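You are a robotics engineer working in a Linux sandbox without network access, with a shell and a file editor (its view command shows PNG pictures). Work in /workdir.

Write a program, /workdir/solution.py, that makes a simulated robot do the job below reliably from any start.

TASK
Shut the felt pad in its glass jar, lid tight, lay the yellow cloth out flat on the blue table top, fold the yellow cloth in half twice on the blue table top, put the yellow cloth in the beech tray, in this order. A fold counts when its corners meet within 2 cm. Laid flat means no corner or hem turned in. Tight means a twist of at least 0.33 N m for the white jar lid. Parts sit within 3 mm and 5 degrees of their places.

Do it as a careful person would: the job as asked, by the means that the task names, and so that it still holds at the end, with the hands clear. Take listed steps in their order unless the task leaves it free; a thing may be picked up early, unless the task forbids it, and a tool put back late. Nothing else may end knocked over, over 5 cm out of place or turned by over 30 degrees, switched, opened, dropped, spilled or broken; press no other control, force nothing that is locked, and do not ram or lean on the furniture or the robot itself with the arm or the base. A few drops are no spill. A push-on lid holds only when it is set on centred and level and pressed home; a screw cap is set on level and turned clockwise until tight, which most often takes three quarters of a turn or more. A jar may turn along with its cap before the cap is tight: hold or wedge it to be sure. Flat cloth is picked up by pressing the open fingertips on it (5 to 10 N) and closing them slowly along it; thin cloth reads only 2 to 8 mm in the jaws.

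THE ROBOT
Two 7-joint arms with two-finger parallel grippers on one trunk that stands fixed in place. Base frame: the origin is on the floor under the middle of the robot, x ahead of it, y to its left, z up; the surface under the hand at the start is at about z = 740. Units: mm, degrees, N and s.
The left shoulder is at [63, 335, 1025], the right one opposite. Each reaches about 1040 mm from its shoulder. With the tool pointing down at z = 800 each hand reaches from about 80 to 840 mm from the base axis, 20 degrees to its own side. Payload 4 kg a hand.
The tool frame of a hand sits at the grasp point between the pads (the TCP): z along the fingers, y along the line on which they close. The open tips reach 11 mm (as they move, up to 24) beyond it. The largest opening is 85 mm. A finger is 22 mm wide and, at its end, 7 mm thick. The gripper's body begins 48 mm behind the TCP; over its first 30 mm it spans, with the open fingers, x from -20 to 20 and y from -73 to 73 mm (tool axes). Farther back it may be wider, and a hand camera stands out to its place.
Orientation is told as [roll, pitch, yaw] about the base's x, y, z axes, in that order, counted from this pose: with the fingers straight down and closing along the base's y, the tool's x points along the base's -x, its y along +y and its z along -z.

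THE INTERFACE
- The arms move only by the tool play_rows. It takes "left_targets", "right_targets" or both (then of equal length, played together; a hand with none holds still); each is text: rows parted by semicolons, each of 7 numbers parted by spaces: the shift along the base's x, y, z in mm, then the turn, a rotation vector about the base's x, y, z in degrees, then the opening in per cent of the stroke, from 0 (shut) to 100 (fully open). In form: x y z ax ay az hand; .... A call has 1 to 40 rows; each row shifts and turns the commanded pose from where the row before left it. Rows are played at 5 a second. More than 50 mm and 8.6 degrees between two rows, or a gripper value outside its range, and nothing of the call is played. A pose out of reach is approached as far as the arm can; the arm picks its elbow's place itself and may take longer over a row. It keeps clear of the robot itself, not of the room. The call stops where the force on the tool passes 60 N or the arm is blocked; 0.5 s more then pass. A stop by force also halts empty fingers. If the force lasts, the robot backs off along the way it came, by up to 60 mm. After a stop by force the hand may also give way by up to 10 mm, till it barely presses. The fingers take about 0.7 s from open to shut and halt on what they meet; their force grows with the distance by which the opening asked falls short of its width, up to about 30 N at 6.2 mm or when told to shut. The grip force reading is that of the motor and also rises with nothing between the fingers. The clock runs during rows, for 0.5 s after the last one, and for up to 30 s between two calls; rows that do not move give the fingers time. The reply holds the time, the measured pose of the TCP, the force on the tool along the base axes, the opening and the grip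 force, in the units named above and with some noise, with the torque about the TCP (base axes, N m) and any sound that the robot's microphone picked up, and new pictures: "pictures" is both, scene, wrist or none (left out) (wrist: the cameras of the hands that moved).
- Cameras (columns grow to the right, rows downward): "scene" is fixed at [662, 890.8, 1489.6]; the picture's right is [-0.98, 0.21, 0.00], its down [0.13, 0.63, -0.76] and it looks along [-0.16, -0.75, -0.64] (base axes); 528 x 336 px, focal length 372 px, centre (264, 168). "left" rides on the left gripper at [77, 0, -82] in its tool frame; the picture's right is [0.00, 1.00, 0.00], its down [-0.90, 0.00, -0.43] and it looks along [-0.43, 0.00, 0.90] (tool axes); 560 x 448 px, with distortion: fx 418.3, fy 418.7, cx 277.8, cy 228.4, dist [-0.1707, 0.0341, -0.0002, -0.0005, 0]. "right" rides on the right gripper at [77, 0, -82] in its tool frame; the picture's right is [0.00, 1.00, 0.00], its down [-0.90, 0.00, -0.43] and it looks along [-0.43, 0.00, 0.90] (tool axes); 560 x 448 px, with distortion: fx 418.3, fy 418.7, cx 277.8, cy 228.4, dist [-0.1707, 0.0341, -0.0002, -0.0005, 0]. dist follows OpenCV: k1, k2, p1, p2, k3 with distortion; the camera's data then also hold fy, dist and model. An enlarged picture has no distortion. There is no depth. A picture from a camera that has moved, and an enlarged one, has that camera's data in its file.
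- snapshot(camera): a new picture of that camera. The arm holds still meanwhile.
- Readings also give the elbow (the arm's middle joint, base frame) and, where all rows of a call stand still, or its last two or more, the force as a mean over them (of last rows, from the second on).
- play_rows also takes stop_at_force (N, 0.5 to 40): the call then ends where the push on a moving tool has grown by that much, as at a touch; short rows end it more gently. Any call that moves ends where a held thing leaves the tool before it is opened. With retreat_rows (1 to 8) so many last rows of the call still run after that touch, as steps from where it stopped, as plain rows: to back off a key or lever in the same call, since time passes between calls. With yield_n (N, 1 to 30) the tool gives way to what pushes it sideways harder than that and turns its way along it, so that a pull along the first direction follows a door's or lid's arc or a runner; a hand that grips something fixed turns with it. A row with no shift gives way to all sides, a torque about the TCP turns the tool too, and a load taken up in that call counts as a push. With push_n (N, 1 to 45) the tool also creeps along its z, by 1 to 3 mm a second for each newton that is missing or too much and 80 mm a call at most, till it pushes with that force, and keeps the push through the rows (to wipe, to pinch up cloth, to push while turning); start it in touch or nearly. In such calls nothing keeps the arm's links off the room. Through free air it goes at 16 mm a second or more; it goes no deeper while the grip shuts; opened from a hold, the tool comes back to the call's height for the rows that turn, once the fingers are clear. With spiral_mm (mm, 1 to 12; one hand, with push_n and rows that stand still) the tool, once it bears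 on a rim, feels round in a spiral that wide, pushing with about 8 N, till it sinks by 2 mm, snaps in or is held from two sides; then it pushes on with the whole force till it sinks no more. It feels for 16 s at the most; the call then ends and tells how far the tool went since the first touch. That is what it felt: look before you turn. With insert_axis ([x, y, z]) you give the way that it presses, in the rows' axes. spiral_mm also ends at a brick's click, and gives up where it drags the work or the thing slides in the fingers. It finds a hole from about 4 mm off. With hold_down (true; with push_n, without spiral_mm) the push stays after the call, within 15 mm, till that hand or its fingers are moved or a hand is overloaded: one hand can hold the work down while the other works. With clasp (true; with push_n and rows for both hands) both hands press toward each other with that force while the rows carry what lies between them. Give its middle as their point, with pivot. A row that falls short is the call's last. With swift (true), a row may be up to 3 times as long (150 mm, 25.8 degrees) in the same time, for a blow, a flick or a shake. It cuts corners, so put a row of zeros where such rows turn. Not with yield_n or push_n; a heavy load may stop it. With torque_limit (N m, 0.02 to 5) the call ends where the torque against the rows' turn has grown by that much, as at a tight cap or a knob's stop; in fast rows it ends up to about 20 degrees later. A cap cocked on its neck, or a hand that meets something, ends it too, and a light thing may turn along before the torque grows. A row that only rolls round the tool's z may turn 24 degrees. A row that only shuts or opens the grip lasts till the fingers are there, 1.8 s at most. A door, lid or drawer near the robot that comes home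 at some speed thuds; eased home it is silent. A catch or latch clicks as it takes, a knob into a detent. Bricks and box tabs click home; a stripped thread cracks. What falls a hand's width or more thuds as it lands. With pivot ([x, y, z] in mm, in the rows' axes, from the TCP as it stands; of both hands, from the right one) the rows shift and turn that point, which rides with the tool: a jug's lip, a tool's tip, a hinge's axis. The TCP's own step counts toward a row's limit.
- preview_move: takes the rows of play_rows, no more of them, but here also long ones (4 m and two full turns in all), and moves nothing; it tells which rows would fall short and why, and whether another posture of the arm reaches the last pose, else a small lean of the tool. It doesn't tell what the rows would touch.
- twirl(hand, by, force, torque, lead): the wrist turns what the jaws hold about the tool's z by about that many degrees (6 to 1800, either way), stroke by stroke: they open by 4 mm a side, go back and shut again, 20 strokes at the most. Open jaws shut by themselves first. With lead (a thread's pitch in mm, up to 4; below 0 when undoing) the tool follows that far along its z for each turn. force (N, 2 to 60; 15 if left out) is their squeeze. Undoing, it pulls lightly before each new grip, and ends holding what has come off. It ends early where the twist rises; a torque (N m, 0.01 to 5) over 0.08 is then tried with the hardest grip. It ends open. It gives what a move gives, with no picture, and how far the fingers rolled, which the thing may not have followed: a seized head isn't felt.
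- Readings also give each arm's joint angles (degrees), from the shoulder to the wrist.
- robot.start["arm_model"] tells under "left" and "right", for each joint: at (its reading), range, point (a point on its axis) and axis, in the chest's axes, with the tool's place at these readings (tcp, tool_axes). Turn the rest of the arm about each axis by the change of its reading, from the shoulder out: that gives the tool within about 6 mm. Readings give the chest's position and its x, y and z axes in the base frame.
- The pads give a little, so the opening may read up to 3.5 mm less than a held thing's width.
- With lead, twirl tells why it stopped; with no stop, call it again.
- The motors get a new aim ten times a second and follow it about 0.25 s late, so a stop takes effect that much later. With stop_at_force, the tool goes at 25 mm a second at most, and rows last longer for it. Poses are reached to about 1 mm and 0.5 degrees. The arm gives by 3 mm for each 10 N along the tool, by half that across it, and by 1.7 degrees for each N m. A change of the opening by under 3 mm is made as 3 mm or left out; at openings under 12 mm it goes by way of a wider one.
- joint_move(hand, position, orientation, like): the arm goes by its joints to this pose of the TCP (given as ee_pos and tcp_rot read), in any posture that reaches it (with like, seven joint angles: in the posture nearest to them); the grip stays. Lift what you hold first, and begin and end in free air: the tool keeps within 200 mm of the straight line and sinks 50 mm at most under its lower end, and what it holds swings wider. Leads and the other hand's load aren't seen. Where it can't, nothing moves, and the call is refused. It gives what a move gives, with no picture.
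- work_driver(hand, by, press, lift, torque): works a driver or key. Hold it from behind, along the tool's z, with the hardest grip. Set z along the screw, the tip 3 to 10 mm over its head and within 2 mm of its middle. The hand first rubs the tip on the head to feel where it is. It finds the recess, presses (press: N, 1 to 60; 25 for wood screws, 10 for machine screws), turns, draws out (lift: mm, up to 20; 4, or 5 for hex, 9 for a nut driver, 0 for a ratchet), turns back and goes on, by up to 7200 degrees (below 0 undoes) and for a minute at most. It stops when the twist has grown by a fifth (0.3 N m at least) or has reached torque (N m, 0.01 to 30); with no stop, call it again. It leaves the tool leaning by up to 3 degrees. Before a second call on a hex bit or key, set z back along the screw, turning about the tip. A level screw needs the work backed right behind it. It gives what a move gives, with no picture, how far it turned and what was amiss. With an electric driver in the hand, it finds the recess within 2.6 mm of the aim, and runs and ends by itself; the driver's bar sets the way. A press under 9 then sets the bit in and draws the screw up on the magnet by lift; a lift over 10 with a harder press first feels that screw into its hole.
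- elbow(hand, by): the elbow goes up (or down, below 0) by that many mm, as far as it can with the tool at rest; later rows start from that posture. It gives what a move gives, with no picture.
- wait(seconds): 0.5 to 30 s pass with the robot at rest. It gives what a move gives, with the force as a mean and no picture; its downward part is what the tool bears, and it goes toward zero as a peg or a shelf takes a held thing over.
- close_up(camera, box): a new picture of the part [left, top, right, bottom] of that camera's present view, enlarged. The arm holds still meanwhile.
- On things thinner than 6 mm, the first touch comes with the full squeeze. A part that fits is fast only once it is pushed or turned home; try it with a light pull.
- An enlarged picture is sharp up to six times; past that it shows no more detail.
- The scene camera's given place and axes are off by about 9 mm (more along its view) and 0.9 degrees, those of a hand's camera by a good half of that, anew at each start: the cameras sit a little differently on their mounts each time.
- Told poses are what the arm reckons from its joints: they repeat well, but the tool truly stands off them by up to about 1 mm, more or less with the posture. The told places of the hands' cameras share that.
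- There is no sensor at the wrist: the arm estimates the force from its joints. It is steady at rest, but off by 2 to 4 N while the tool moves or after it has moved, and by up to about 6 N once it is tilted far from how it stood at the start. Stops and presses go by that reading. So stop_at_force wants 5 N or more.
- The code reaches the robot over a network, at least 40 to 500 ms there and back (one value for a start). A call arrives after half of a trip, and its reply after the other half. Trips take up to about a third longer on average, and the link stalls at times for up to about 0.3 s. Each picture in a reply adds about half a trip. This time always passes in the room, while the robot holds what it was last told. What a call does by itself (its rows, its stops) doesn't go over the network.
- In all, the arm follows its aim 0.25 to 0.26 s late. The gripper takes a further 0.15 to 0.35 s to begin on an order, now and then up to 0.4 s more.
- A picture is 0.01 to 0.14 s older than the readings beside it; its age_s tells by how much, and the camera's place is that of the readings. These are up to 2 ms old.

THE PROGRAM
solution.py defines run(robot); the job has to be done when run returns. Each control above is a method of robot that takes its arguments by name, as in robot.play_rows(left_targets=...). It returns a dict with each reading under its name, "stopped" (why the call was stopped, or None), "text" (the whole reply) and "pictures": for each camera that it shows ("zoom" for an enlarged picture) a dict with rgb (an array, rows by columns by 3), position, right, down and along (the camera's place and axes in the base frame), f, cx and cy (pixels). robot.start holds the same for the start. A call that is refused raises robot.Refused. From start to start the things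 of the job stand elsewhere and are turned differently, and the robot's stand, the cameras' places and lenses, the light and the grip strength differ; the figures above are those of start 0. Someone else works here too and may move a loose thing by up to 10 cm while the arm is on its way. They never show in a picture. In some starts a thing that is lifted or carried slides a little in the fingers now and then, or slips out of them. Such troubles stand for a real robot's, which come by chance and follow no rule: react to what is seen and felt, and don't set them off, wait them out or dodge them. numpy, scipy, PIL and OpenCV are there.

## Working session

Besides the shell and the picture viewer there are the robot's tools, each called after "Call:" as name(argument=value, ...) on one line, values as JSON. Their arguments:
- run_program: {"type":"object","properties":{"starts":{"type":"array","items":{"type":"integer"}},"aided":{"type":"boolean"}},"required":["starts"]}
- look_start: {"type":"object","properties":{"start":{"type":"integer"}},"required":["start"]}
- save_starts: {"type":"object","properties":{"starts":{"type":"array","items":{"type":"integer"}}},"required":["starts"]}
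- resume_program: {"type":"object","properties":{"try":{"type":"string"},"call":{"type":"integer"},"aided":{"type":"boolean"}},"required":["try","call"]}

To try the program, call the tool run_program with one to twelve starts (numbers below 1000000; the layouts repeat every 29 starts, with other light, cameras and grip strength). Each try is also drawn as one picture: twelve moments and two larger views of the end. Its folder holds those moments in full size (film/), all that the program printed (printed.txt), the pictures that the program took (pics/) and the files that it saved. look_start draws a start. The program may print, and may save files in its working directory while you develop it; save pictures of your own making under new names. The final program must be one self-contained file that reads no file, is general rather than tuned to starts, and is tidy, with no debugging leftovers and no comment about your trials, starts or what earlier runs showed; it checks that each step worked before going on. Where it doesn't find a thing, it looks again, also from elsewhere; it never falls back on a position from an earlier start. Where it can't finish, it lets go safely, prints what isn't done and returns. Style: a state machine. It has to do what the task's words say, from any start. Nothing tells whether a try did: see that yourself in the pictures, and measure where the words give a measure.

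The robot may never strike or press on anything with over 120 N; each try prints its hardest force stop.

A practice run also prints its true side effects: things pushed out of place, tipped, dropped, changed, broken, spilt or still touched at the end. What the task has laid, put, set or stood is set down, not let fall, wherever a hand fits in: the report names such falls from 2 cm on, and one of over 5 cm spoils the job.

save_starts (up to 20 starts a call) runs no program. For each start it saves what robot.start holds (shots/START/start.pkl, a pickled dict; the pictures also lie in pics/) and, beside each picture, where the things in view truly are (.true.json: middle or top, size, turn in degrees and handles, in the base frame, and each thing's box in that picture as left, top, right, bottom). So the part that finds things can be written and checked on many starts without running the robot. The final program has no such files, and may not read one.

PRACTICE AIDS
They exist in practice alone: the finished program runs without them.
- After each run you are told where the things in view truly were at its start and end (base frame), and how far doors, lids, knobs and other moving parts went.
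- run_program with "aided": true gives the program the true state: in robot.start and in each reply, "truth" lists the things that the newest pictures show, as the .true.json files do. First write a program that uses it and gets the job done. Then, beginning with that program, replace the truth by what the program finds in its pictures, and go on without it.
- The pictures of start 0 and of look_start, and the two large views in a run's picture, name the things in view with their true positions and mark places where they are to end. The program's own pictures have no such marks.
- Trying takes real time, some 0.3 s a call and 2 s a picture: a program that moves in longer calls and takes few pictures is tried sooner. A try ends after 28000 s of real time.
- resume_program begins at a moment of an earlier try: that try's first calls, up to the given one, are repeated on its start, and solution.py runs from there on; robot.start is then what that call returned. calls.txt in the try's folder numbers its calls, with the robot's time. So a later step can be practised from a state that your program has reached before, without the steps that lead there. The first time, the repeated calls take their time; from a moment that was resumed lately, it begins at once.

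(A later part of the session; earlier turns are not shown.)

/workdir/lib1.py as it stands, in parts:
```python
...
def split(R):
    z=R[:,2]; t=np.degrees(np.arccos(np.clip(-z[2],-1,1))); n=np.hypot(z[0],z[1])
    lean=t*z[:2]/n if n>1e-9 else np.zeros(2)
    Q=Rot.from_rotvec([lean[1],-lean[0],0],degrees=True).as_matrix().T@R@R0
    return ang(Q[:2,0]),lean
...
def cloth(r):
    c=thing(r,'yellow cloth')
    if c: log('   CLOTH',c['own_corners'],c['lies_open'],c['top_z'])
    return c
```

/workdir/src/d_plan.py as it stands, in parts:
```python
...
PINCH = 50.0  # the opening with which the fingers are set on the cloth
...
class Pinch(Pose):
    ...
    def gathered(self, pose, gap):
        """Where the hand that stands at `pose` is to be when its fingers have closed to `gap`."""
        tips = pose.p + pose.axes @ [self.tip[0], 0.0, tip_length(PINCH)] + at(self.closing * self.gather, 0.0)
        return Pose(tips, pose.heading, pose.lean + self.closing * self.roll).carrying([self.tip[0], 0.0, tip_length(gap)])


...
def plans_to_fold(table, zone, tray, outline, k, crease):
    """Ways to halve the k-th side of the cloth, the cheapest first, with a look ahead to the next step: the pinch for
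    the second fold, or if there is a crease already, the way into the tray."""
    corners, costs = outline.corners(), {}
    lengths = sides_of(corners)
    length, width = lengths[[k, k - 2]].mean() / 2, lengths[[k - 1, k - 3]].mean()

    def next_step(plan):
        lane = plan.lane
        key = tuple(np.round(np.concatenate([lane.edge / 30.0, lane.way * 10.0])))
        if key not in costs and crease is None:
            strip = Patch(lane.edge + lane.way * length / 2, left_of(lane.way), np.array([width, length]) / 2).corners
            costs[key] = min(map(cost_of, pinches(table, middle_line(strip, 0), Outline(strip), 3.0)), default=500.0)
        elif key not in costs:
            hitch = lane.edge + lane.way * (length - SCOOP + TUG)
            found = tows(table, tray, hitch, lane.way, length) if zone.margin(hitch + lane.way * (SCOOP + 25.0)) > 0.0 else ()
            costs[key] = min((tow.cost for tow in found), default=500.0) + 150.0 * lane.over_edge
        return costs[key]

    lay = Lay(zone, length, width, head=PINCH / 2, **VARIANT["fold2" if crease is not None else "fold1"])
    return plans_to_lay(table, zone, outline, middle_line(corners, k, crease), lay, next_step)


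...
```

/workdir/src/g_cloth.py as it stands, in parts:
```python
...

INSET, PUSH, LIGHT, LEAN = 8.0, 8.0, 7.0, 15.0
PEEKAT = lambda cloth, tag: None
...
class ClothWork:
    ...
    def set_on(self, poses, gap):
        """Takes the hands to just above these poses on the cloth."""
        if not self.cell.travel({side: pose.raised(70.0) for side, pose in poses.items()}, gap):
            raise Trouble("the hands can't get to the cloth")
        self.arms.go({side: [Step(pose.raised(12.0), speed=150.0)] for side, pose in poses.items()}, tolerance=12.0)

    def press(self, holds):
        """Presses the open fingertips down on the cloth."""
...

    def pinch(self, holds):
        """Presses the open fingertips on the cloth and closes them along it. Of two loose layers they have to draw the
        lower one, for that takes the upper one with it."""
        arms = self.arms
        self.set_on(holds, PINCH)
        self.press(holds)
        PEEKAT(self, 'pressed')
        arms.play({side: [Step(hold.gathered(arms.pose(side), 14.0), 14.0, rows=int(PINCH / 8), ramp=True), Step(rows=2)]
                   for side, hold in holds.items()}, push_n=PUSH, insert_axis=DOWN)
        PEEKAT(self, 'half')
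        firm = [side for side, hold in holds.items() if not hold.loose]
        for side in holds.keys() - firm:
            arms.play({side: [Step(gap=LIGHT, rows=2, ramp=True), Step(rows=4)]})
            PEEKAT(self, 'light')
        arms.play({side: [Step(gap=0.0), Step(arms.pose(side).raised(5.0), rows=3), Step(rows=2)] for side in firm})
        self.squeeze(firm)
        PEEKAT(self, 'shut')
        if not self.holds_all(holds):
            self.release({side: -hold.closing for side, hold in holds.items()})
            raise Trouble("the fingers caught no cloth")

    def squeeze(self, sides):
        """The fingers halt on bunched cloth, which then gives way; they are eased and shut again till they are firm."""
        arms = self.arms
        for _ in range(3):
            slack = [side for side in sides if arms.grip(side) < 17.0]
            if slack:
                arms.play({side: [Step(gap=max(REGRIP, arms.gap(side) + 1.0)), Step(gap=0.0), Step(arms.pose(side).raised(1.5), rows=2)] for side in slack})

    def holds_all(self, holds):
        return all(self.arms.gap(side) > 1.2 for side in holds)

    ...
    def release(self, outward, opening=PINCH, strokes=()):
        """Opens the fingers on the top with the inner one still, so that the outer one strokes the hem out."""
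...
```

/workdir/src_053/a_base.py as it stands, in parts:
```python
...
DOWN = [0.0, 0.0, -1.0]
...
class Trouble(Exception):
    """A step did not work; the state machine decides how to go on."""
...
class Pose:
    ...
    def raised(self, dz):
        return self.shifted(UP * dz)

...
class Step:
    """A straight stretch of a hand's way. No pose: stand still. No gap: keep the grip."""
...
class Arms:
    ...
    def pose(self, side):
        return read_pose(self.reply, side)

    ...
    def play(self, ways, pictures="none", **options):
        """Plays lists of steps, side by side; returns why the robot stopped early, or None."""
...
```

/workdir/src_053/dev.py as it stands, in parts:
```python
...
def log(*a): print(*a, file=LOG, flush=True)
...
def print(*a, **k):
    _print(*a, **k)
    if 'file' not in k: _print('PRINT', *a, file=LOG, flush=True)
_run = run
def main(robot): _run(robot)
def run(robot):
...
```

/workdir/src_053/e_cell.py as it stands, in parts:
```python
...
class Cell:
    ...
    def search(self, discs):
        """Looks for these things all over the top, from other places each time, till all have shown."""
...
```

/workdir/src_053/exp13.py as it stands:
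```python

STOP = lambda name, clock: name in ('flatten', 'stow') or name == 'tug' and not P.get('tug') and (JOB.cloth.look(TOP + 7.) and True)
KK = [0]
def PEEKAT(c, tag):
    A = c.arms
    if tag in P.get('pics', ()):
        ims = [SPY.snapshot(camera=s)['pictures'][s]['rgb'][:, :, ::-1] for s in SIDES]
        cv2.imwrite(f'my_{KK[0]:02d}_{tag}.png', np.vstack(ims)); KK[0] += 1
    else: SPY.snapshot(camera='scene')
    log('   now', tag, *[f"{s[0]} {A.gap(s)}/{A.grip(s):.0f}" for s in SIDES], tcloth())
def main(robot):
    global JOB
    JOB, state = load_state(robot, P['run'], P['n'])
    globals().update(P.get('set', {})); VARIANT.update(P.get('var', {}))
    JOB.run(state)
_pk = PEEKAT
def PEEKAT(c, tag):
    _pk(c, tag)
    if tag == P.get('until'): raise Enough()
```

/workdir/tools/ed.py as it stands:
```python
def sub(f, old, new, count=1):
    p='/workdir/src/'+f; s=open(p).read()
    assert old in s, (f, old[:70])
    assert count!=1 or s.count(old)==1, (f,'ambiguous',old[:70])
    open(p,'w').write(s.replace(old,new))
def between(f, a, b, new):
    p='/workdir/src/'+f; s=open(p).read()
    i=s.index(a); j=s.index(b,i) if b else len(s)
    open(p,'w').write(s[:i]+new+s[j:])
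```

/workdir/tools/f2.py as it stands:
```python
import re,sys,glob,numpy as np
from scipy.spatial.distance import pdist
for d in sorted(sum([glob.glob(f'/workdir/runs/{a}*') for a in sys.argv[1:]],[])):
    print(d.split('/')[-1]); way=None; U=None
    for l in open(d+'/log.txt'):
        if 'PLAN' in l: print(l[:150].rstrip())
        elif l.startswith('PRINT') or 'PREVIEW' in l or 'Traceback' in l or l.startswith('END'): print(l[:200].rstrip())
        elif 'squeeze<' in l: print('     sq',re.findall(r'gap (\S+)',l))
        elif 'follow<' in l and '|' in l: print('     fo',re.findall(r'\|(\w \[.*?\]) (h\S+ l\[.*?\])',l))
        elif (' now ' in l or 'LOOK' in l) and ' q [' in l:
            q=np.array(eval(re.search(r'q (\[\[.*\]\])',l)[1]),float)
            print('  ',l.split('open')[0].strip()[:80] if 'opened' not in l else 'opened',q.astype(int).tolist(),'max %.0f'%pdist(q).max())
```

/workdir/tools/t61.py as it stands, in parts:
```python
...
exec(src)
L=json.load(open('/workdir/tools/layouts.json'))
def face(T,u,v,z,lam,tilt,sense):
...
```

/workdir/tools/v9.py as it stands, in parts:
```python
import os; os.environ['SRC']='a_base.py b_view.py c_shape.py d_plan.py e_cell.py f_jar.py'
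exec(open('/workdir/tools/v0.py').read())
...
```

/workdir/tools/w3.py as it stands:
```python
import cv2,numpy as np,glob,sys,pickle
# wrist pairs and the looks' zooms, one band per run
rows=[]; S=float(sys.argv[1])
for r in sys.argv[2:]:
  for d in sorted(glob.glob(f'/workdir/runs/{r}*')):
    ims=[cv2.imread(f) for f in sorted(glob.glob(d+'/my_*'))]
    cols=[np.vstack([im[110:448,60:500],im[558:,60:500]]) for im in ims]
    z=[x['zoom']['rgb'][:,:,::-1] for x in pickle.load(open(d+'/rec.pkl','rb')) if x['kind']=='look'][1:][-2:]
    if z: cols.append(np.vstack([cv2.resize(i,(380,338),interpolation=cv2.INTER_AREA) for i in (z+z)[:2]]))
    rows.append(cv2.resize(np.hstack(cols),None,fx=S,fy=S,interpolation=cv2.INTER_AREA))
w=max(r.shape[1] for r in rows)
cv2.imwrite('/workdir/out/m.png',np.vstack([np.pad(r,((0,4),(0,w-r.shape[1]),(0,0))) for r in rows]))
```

View /workdir/out/m.png

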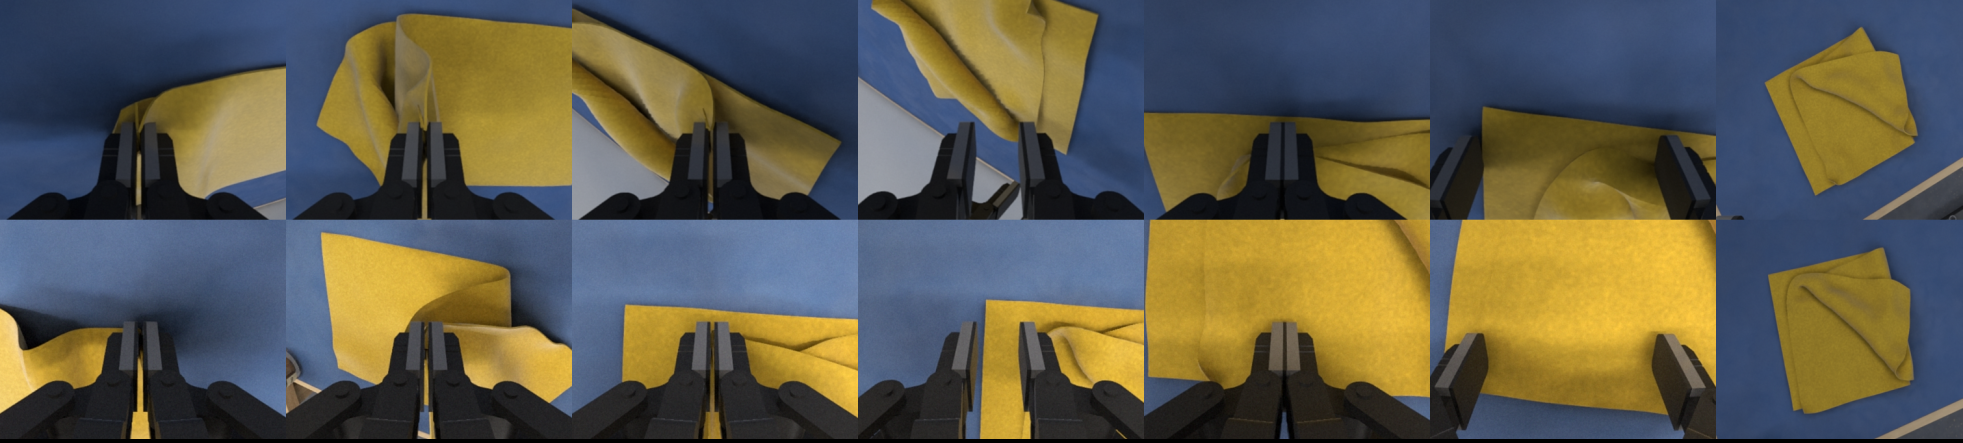

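```bash
cd /workdir && python - <<'E'
import sys; sys.path.insert(0,'/workdir/tools')
from ed import *
between('g_cloth.py','    def pinch(self','    def squeeze(self','''    def gather(self, holds):
        """Presses the open fingertips on the cloth and closes them along it."""
        arms = self.arms
        self.press(holds)
        PEEKAT(self, 'pressed')
        arms.play({side: [Step(hold.gathered(arms.pose(side), 14.0), 14.0, rows=6, ramp=True), Step(rows=2)]
                   for side, hold in holds.items()}, push_n=8.0, insert_axis=DOWN)
        PEEKAT(self, 'half')
        arms.play({side: [Step(gap=0.0), Step(arms.pose(side).raised(5.0), rows=3), Step(rows=2)] for side in holds})
        self.squeeze(holds)
        PEEKAT(self, 'shut')

    def pinch(self, holds):
        """Takes hold of the cloth. Of two loose layers the fingers get only the upper one at first, but they crease both;
        so that ridge is raised a little and taken again, deeper."""
        arms = self.arms
        self.set_on(holds, PINCH)
        self.gather(holds)
        if any(hold.loose for hold in holds.values()):
            again = {side: hold for side, hold in holds.items() if hold.loose or BOTH}
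            arms.play({side: [Step(arms.pose(side).raised(RISE), speed=50.0), Step(rows=1)] for side in holds})
            PEEKAT(self, 'raised')
            arms.play({side: [Step(gap=WIDE, rows=4, ramp=True), Step(hold.raised(10.0), speed=50.0)] for side, hold in again.items()})
            self.gather(again)
        if not self.holds_all(holds):
            self.release({side: -hold.closing for side, hold in holds.items()})
            raise Trouble("the fingers caught no cloth")

''')
sub('g_cloth.py','INSET, PUSH, LIGHT, LEAN = 8.0, 8.0, 7.0, 15.0','INSET, RISE, WIDE, BOTH, LEAN = 11.0, 10.0, 56.0, True, 15.0')
sub('d_plan.py','head=PINCH / 2,','head=PINCH / 2 if crease is None else PINCH,')
E
cat > src/p.py <<'E'
P = dict(run='028_start3', n=174, pics=('shut','raised','pressed','half','hung','landed'), set=dict())
E
sed -i "s/^def main(robot):$/def main(robot):/" src/exp13.py
tools/b.sh dev.py exp13.py p.py
```

```text
2168 solution.py
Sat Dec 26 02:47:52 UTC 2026
```

Call:
resume_program(try="028_start3", call=174, aided=true)

```text
start 3: the program ran to its end; ended at 592 s after 89 calls; force stops 0; side effects: none; picture: runs/058_start3/film.png
truly, at the start (base frame, mm): glass jar middle [612.0, 37.0, 770.0], turned 30.0 degrees; felt pad middle [754.0, 148.0, 752.0], turned -19.0 degrees; white jar lid middle [623.0, 242.0, 747.0], turned 144.0 degrees; yellow cloth middle [683.0, -120.0, 764.0], its own corners [[663.0, -126.0, 741.0], [650.0, -242.0, 741.0], [787.0, -109.0, 741.0], [732.0, 23.0, 749.0]], 22% lying open; blue table top top [700.0, -140.0, 740.0], turned 90.0 degrees; cloth tray top [734.0, -454.0, 746.0], turned -98.0 degrees
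truly, at the end (base frame, mm): glass jar middle [503.0, 322.0, 770.0], turned -49.0 degrees; white jar lid middle [503.0, 322.0, 796.0], turned 130.0 degrees; yellow cloth middle [734.0, -58.0, 749.0], its own corners [[616.0, -24.0, 742.0], [634.0, -61.0, 741.0], [623.0, -21.0, 741.0], [627.0, -1.0, 742.0]], 24% lying open; blue table top top [700.0, -140.0, 740.0], turned 90.0 degrees; cloth tray top [734.0, -454.0, 746.0], turned -98.0 degrees; short maple divider middle [415.0, 542.0, 769.0], turned -90.0 degrees; short maple divider middle [415.0, 572.0, 769.0], turned -90.0 degrees; short maple divider middle [415.0, 602.0, 769.0], turned -90.0 degrees; short maple divider middle [415.0, 632.0, 769.0], turned -90.0 degrees; short maple divider middle [415.0, 662.0, 769.0], turned -90.0 degrees; slotted holder middle [415.0, 632.0, 750.0], turned -90.0 degrees; short maple divider middle [415.0, 692.0, 769.0], turned -90.0 degrees; short maple divider middle [415.0, 722.0, 769.0], turned -90.0 degrees
second_fold: the fingers caught no cloth
```

```bash
cd /workdir && python tools/f2.py 058; python tools/w3.py 0.5 058
```

```text
058_start3
   LOOK share 0.506 whole True flat False sides [354. 186. 359. 187.] miss 7 TRUE [[537, 209, 743], [538, -149, 743], [541, -152, 741], [538, 204, 741]] max 361
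  PLAN fold True span 165->0.0 cost 151 turn 23 way 22 edge [-152    0] l[-165   14] cl-0 tilt8 r[-166 -150] cl-0 tilt24
   now pressed l 50.8/1 r 50.8/1 [[537, 209, 743], [538, -148, 743], [541, -152, 741], [538, 204, 741]] max 361
   now half l 13.7/2 r 14.4/1 [[538, 193, 743], [533, -126, 743], [535, -129, 741], [540, 188, 741]] max 322
     sq ['2.0/24', '2.9/8']
     sq ['2.3/24']
   now shut l 2.0/25 r 2.3/24 [[520, 170, 742], [533, -127, 746], [538, -133, 741], [532, 183, 742]] max 316
   now raised l 1.6/25 r 2.3/25 [[522, 171, 742], [533, -127, 743], [538, -133, 741], [534, 184, 742]] max 317
   now pressed l 56.8/1 r 57.2/1 [[520, 167, 741], [534, -129, 743], [539, -136, 741], [532, 183, 742]] max 319
   now half l 13.7/1 r 13.7/2 [[503, 141, 741], [535, -113, 743], [543, -127, 741], [513, 160, 742]] max 289
     sq ['0.0/21']
   now shut l 0.0/21 r 4.4/26 [[500, 132, 741], [537, -110, 743], [547, -125, 741], [508, 152, 742]] max 280
   opened [[511, 183, 741], [536, -109, 743], [547, -125, 741], [524, 202, 742]] max 328
PRINT second_fold: the fingers caught no cloth
   LOOK share 0.459 whole True flat False sides [323. 188. 326. 189.] miss 29 TRUE [[512, 184, 741], [537, -109, 743], [547, -125, 741], [524, 202, 742]] max 328
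  PLAN fold True span 167->0.0 cost 145 turn 18 way 22 edge [-148    3] l[-189    3] cl5 tilt0 r[-175 -162] cl5 tilt24
   now pressed l 50.8/2 r 50.8/2 [[512, 184, 741], [537, -109, 743], [547, -125, 741], [524, 202, 742]] max 328
   now half l 13.7/3 r 14.0/2 [[520, 174, 741], [533, -90, 743], [543, -107, 741], [532, 191, 742]] max 298
   now shut l 3.6/24 r 3.6/25 [[517, 170, 741], [536, -83, 741], [547, -106, 741], [529, 186, 742]] max 293
   now raised l 3.6/25 r 3.6/25 [[515, 166, 741], [537, -81, 742], [549, -105, 741], [526, 184, 742]] max 290
   now pressed l 56.8/2 r 56.4/1 [[515, 166, 741], [538, -85, 742], [549, -107, 741], [525, 184, 742]] max 292
   now half l 14.0/4 r 13.7/2 [[521, 150, 741], [542, -67, 743], [546, -84, 741], [533, 168, 742]] max 252
     sq ['5.6/25']
   now shut l 3.6/25 r 5.6/25 [[520, 147, 741], [536, -55, 742], [539, -78, 741], [534, 168, 742]] max 246
     fo [('l [672.4  31.6 943.2]', 'h22 l[  5 -11]'), ('r [521.1 -38.  948.4]', 'h23 l[22  9]')]
     fo [('l [710.4 210.4 948. ]', 'h23 l[0 0]'), ('r [557.3 146.  949.7]', 'h23 l[22  9]')]
   now hung l 3.6/24 r 5.6/24 [[542, 148, 819], [552, 126, 841], [560, 133, 799], [561, 154, 798]] max 52
     fo [('l [764.2  80.9 863.4]', 'h23 l[  9 -22]'), ('r [618.8   9.6 868.5]', 'h23 l[11  5]')]
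   now grazed l 3.6/25 r 5.6/24 [[589, 23, 743], [615, -15, 753], [592, 34, 741], [596, 49, 741]] max 68
     fo [('l [806.3 -33.4 795.2]', 'h23 l[ 20 -18]'), ('r [ 673.1 -118.   790.7]', 'h23 l[-8 49]')]
   now glide l 3.6/25 r 5.6/25 [[612, -13, 741], [628, -47, 741], [619, -4, 741], [624, 11, 743]] max 58
     fo [('l [807.9 -63.3 777.3]', 'h22 l[38  2]'), ('r [ 683.3 -139.   769.2]', 'h23 l[-8 49]')]
   now landed l 4.0/25 r 5.6/24 [[618, -26, 741], [636, -62, 741], [625, -22, 741], [629, -3, 742]] max 59
   opened [[616, -24, 742], [634, -61, 741], [623, -21, 741], [627, -1, 742]] max 60
   LOOK share 0.234 whole True flat False sides [188. 162. 188. 163.] miss 2 TRUE [[616, -24, 742], [634, -61, 741], [623, -21, 741], [627, -1, 742]] max 60
END 591.5 real 360
```

View /workdir/out/m.png

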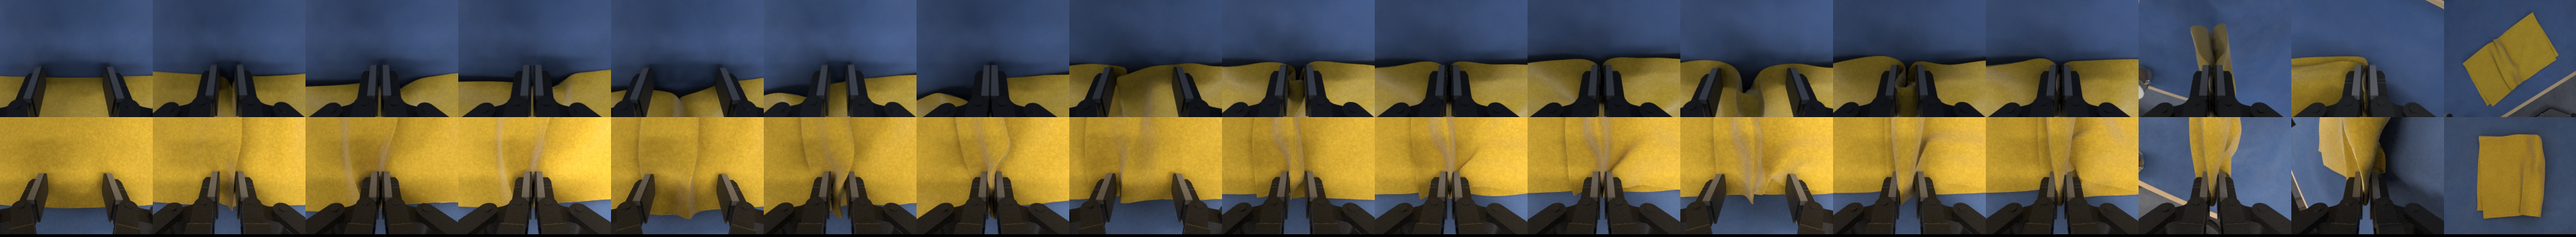

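```bash
cd /workdir && for r in 039 040 041 042 043 044 045 046 047 048; do ls -d runs/${r}_* | tr '\n' ' '; echo; done; python - <<'E'
import re,glob,numpy as np
from scipy.spatial.distance import pdist
for d in sorted(glob.glob('/workdir/runs/04[58]*')):
    L=open(d+'/log.txt').read().split('\n')
    idx=[i for i,l in enumerate(L) if l.startswith('STATE second_fold')]
    if not idx: continue
    print(d.split('/')[-1])
    for l in L[idx[0]:]:
        if l.startswith('STATE flatten'): break
        if 'PLAN' in l: print(l[:140])
        elif 'pinch<' in l and 'gap' in l and 'push_n' not in l: print('      ',re.findall(r'\|(\w).*?gap (\S+)',l))
        elif ('now hung' in l or 'LOOK' in l) and ' q [' in l:
            q=np.array(eval(re.search(r'q (\[\[.*\]\])',l)[1]),float)
            print('  ',l.split('open')[0].strip()[:70],q.astype(int).tolist(),'max %.0f'%pdist(q).max())
E
```

```text
runs/039_start3 
runs/040_start3 
runs/041_start3 
runs/042_start3 
runs/043_start58 runs/043_start59 runs/043_start60 runs/043_start61 runs/043_start62 runs/043_start63 runs/043_start64 runs/043_start66 runs/043_start67 runs/043_start68 runs/043_start69 runs/043_start70 
runs/044_start62 
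runs/045_start60 runs/045_start67 runs/045_start71 runs/045_start72 runs/045_start73 runs/045_start74 runs/045_start75 runs/045_start76 runs/045_start77 runs/045_start78 runs/045_start80 runs/045_start82 
runs/046_start78 
runs/047_start78 
runs/048_start71 runs/048_start72 runs/048_start73 runs/048_start75 runs/048_start76 runs/048_start77 runs/048_start78 runs/048_start79 runs/048_start81 runs/048_start83 runs/048_start84 runs/048_start85 
045_start78
   LOOK share 0.507 whole True flat False sides [375. 178. 378. 178.] mis [[351, -110, 741], [350, -104, 743], [344, 271, 743], [347, 268, 741]] max 381
  PLAN fold True span 156->0.0 cost 55 turn 22 way 22 edge [-225  -18] l[-126   14] cl1 tilt0 r[-125 -141] cl1 tilt8
       [('l', '1.7/38')]
       [('l', '1.7/38'), ('r', '60.5/0')]
       [('r', '4.1/38')]
   LOOK share 0.269 whole True flat False sides [177. 169. 212. 187.] mis [[381, 133, 741], [441, 110, 753], [412, 153, 745], [418, 160, 744]] max 65
       [('l', '6.5/8')]
   LOOK share 0.271 whole True flat False sides [170. 167. 212. 192.] mis [[435, 56, 741], [487, 33, 749], [469, 72, 753], [474, 82, 752]] max 57
       [('r', '5.5/7')]
   LOOK share 0.277 whole True flat False sides [178. 189. 171. 196.] mis [[473, -223, 762], [489, -235, 755], [507, -230, 754], [518, -221, 756]] max 45
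045_start82
   LOOK share 0.501 whole True flat False sides [371. 176. 377. 171.] mis [[510, 272, 745], [524, 290, 741], [225, 520, 741], [223, 511, 741]] max 378
  PLAN fold True span 151->0.0 cost 142 turn 16 way 22 edge [-272  -56] l[-170  -50] cl6 tilt0 r[-154 -201] cl6 tilt32
       [('l', '3.1/5')]
       [('l', '3.1/5'), ('r', '60.1/0')]
       [('r', '3.7/39')]
   LOOK share 0.286 whole True flat False sides [184. 189. 177. 205.] mis [[419, 432, 741], [405, 511, 741], [372, 482, 741], [376, 479, 741]] max 80
       [('l', '3.1/17')]
   LOOK share 0.280 whole True flat False sides [181. 189. 177. 202.] mis [[512, 409, 741], [497, 486, 741], [472, 456, 741], [477, 452, 743]] max 78
       [('l', '3.7/39')]
   LOOK share 0.278 whole True flat False sides [184. 187. 210. 171.] mis [[643, 271, 747], [663, 327, 747], [650, 314, 747], [650, 312, 748]] max 59
048_start71
   LOOK share 0.509 whole True flat False sides [356. 187. 358. 188.] mis [[497, -99, 741], [495, 255, 741], [493, 262, 743], [493, -94, 741]] max 361
  PLAN fold True span 165->0.0 cost 120 turn 45 way 45 edge [-164  -20] l[-164   17] cl-0 tilt0 r[-165 -147] cl-0 tilt24
       [('l', '3.2/29')]
       [('l', '3.2/30'), ('r', '59.9/0')]
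       [('r', '4.0/11')]
   now hung [[458, 157, 778], [429, 156, 818], [423, 157, 821], [441, 154, 817]] max 55
   LOOK share 0.272 whole True flat False sides [177. 172. 210. 184.] mis [[574, 52, 741], [577, 5, 741], [573, 4, 742], [588, -12, 742]] max 66
       [('r', '13.1/28')]
048_start72
   LOOK share 0.521 whole True flat False sides [355. 183. 353. 202.] mis [[466, 19, 741], [483, 369, 741], [482, 352, 749], [497, -2, 741]] max 371
048_start78
   LOOK share 0.505 whole True flat False sides [379. 175. 377. 175.] mis [[355, 253, 741], [362, 239, 767], [378, -123, 743], [367, -117, 741]] max 377
048_start79
   LOOK share 0.504 whole True flat False sides [353. 186. 357. 187.] mis [[404, 320, 746], [403, -33, 743], [405, -37, 741], [403, 322, 744]] max 359
  PLAN fold True span 165->0.0 cost 61 turn -1 way 0 edge [-185   62] l[-188   75] cl1 tilt0 r[-187  -89] cl1 tilt8
       [('l', '4.5/5')]
       [('l', '4.5/5'), ('r', '60.0/0')]
       [('r', '8.5/20')]
   now hung [[464, 330, 818], [476, 320, 806], [494, 316, 775], [464, 332, 813]] max 54
   LOOK share 0.270 whole True flat False sides [179. 198. 181. 184.] mis [[460, 124, 747], [463, 120, 741], [493, 163, 741], [461, 126, 746]] max 52
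       [('l', '10.8/20')]
048_start81
   LOOK share 0.552 whole True flat False sides [378. 190. 375. 190.] mis [[504, -104, 743], [473, -99, 741], [477, 277, 751], [505, 274, 747]] max 382
048_start84
   LOOK share 0.550 whole True flat False sides [356. 202. 355. 202.] mis [[506, 223, 744], [502, -134, 743], [469, -136, 743], [472, 216, 752]] max 361
048_start85
   LOOK share 0.524 whole True flat False sides [378. 176. 379. 189.] mis [[436, 263, 743], [441, 277, 741], [424, -98, 755], [455, -114, 741]] max 391
```

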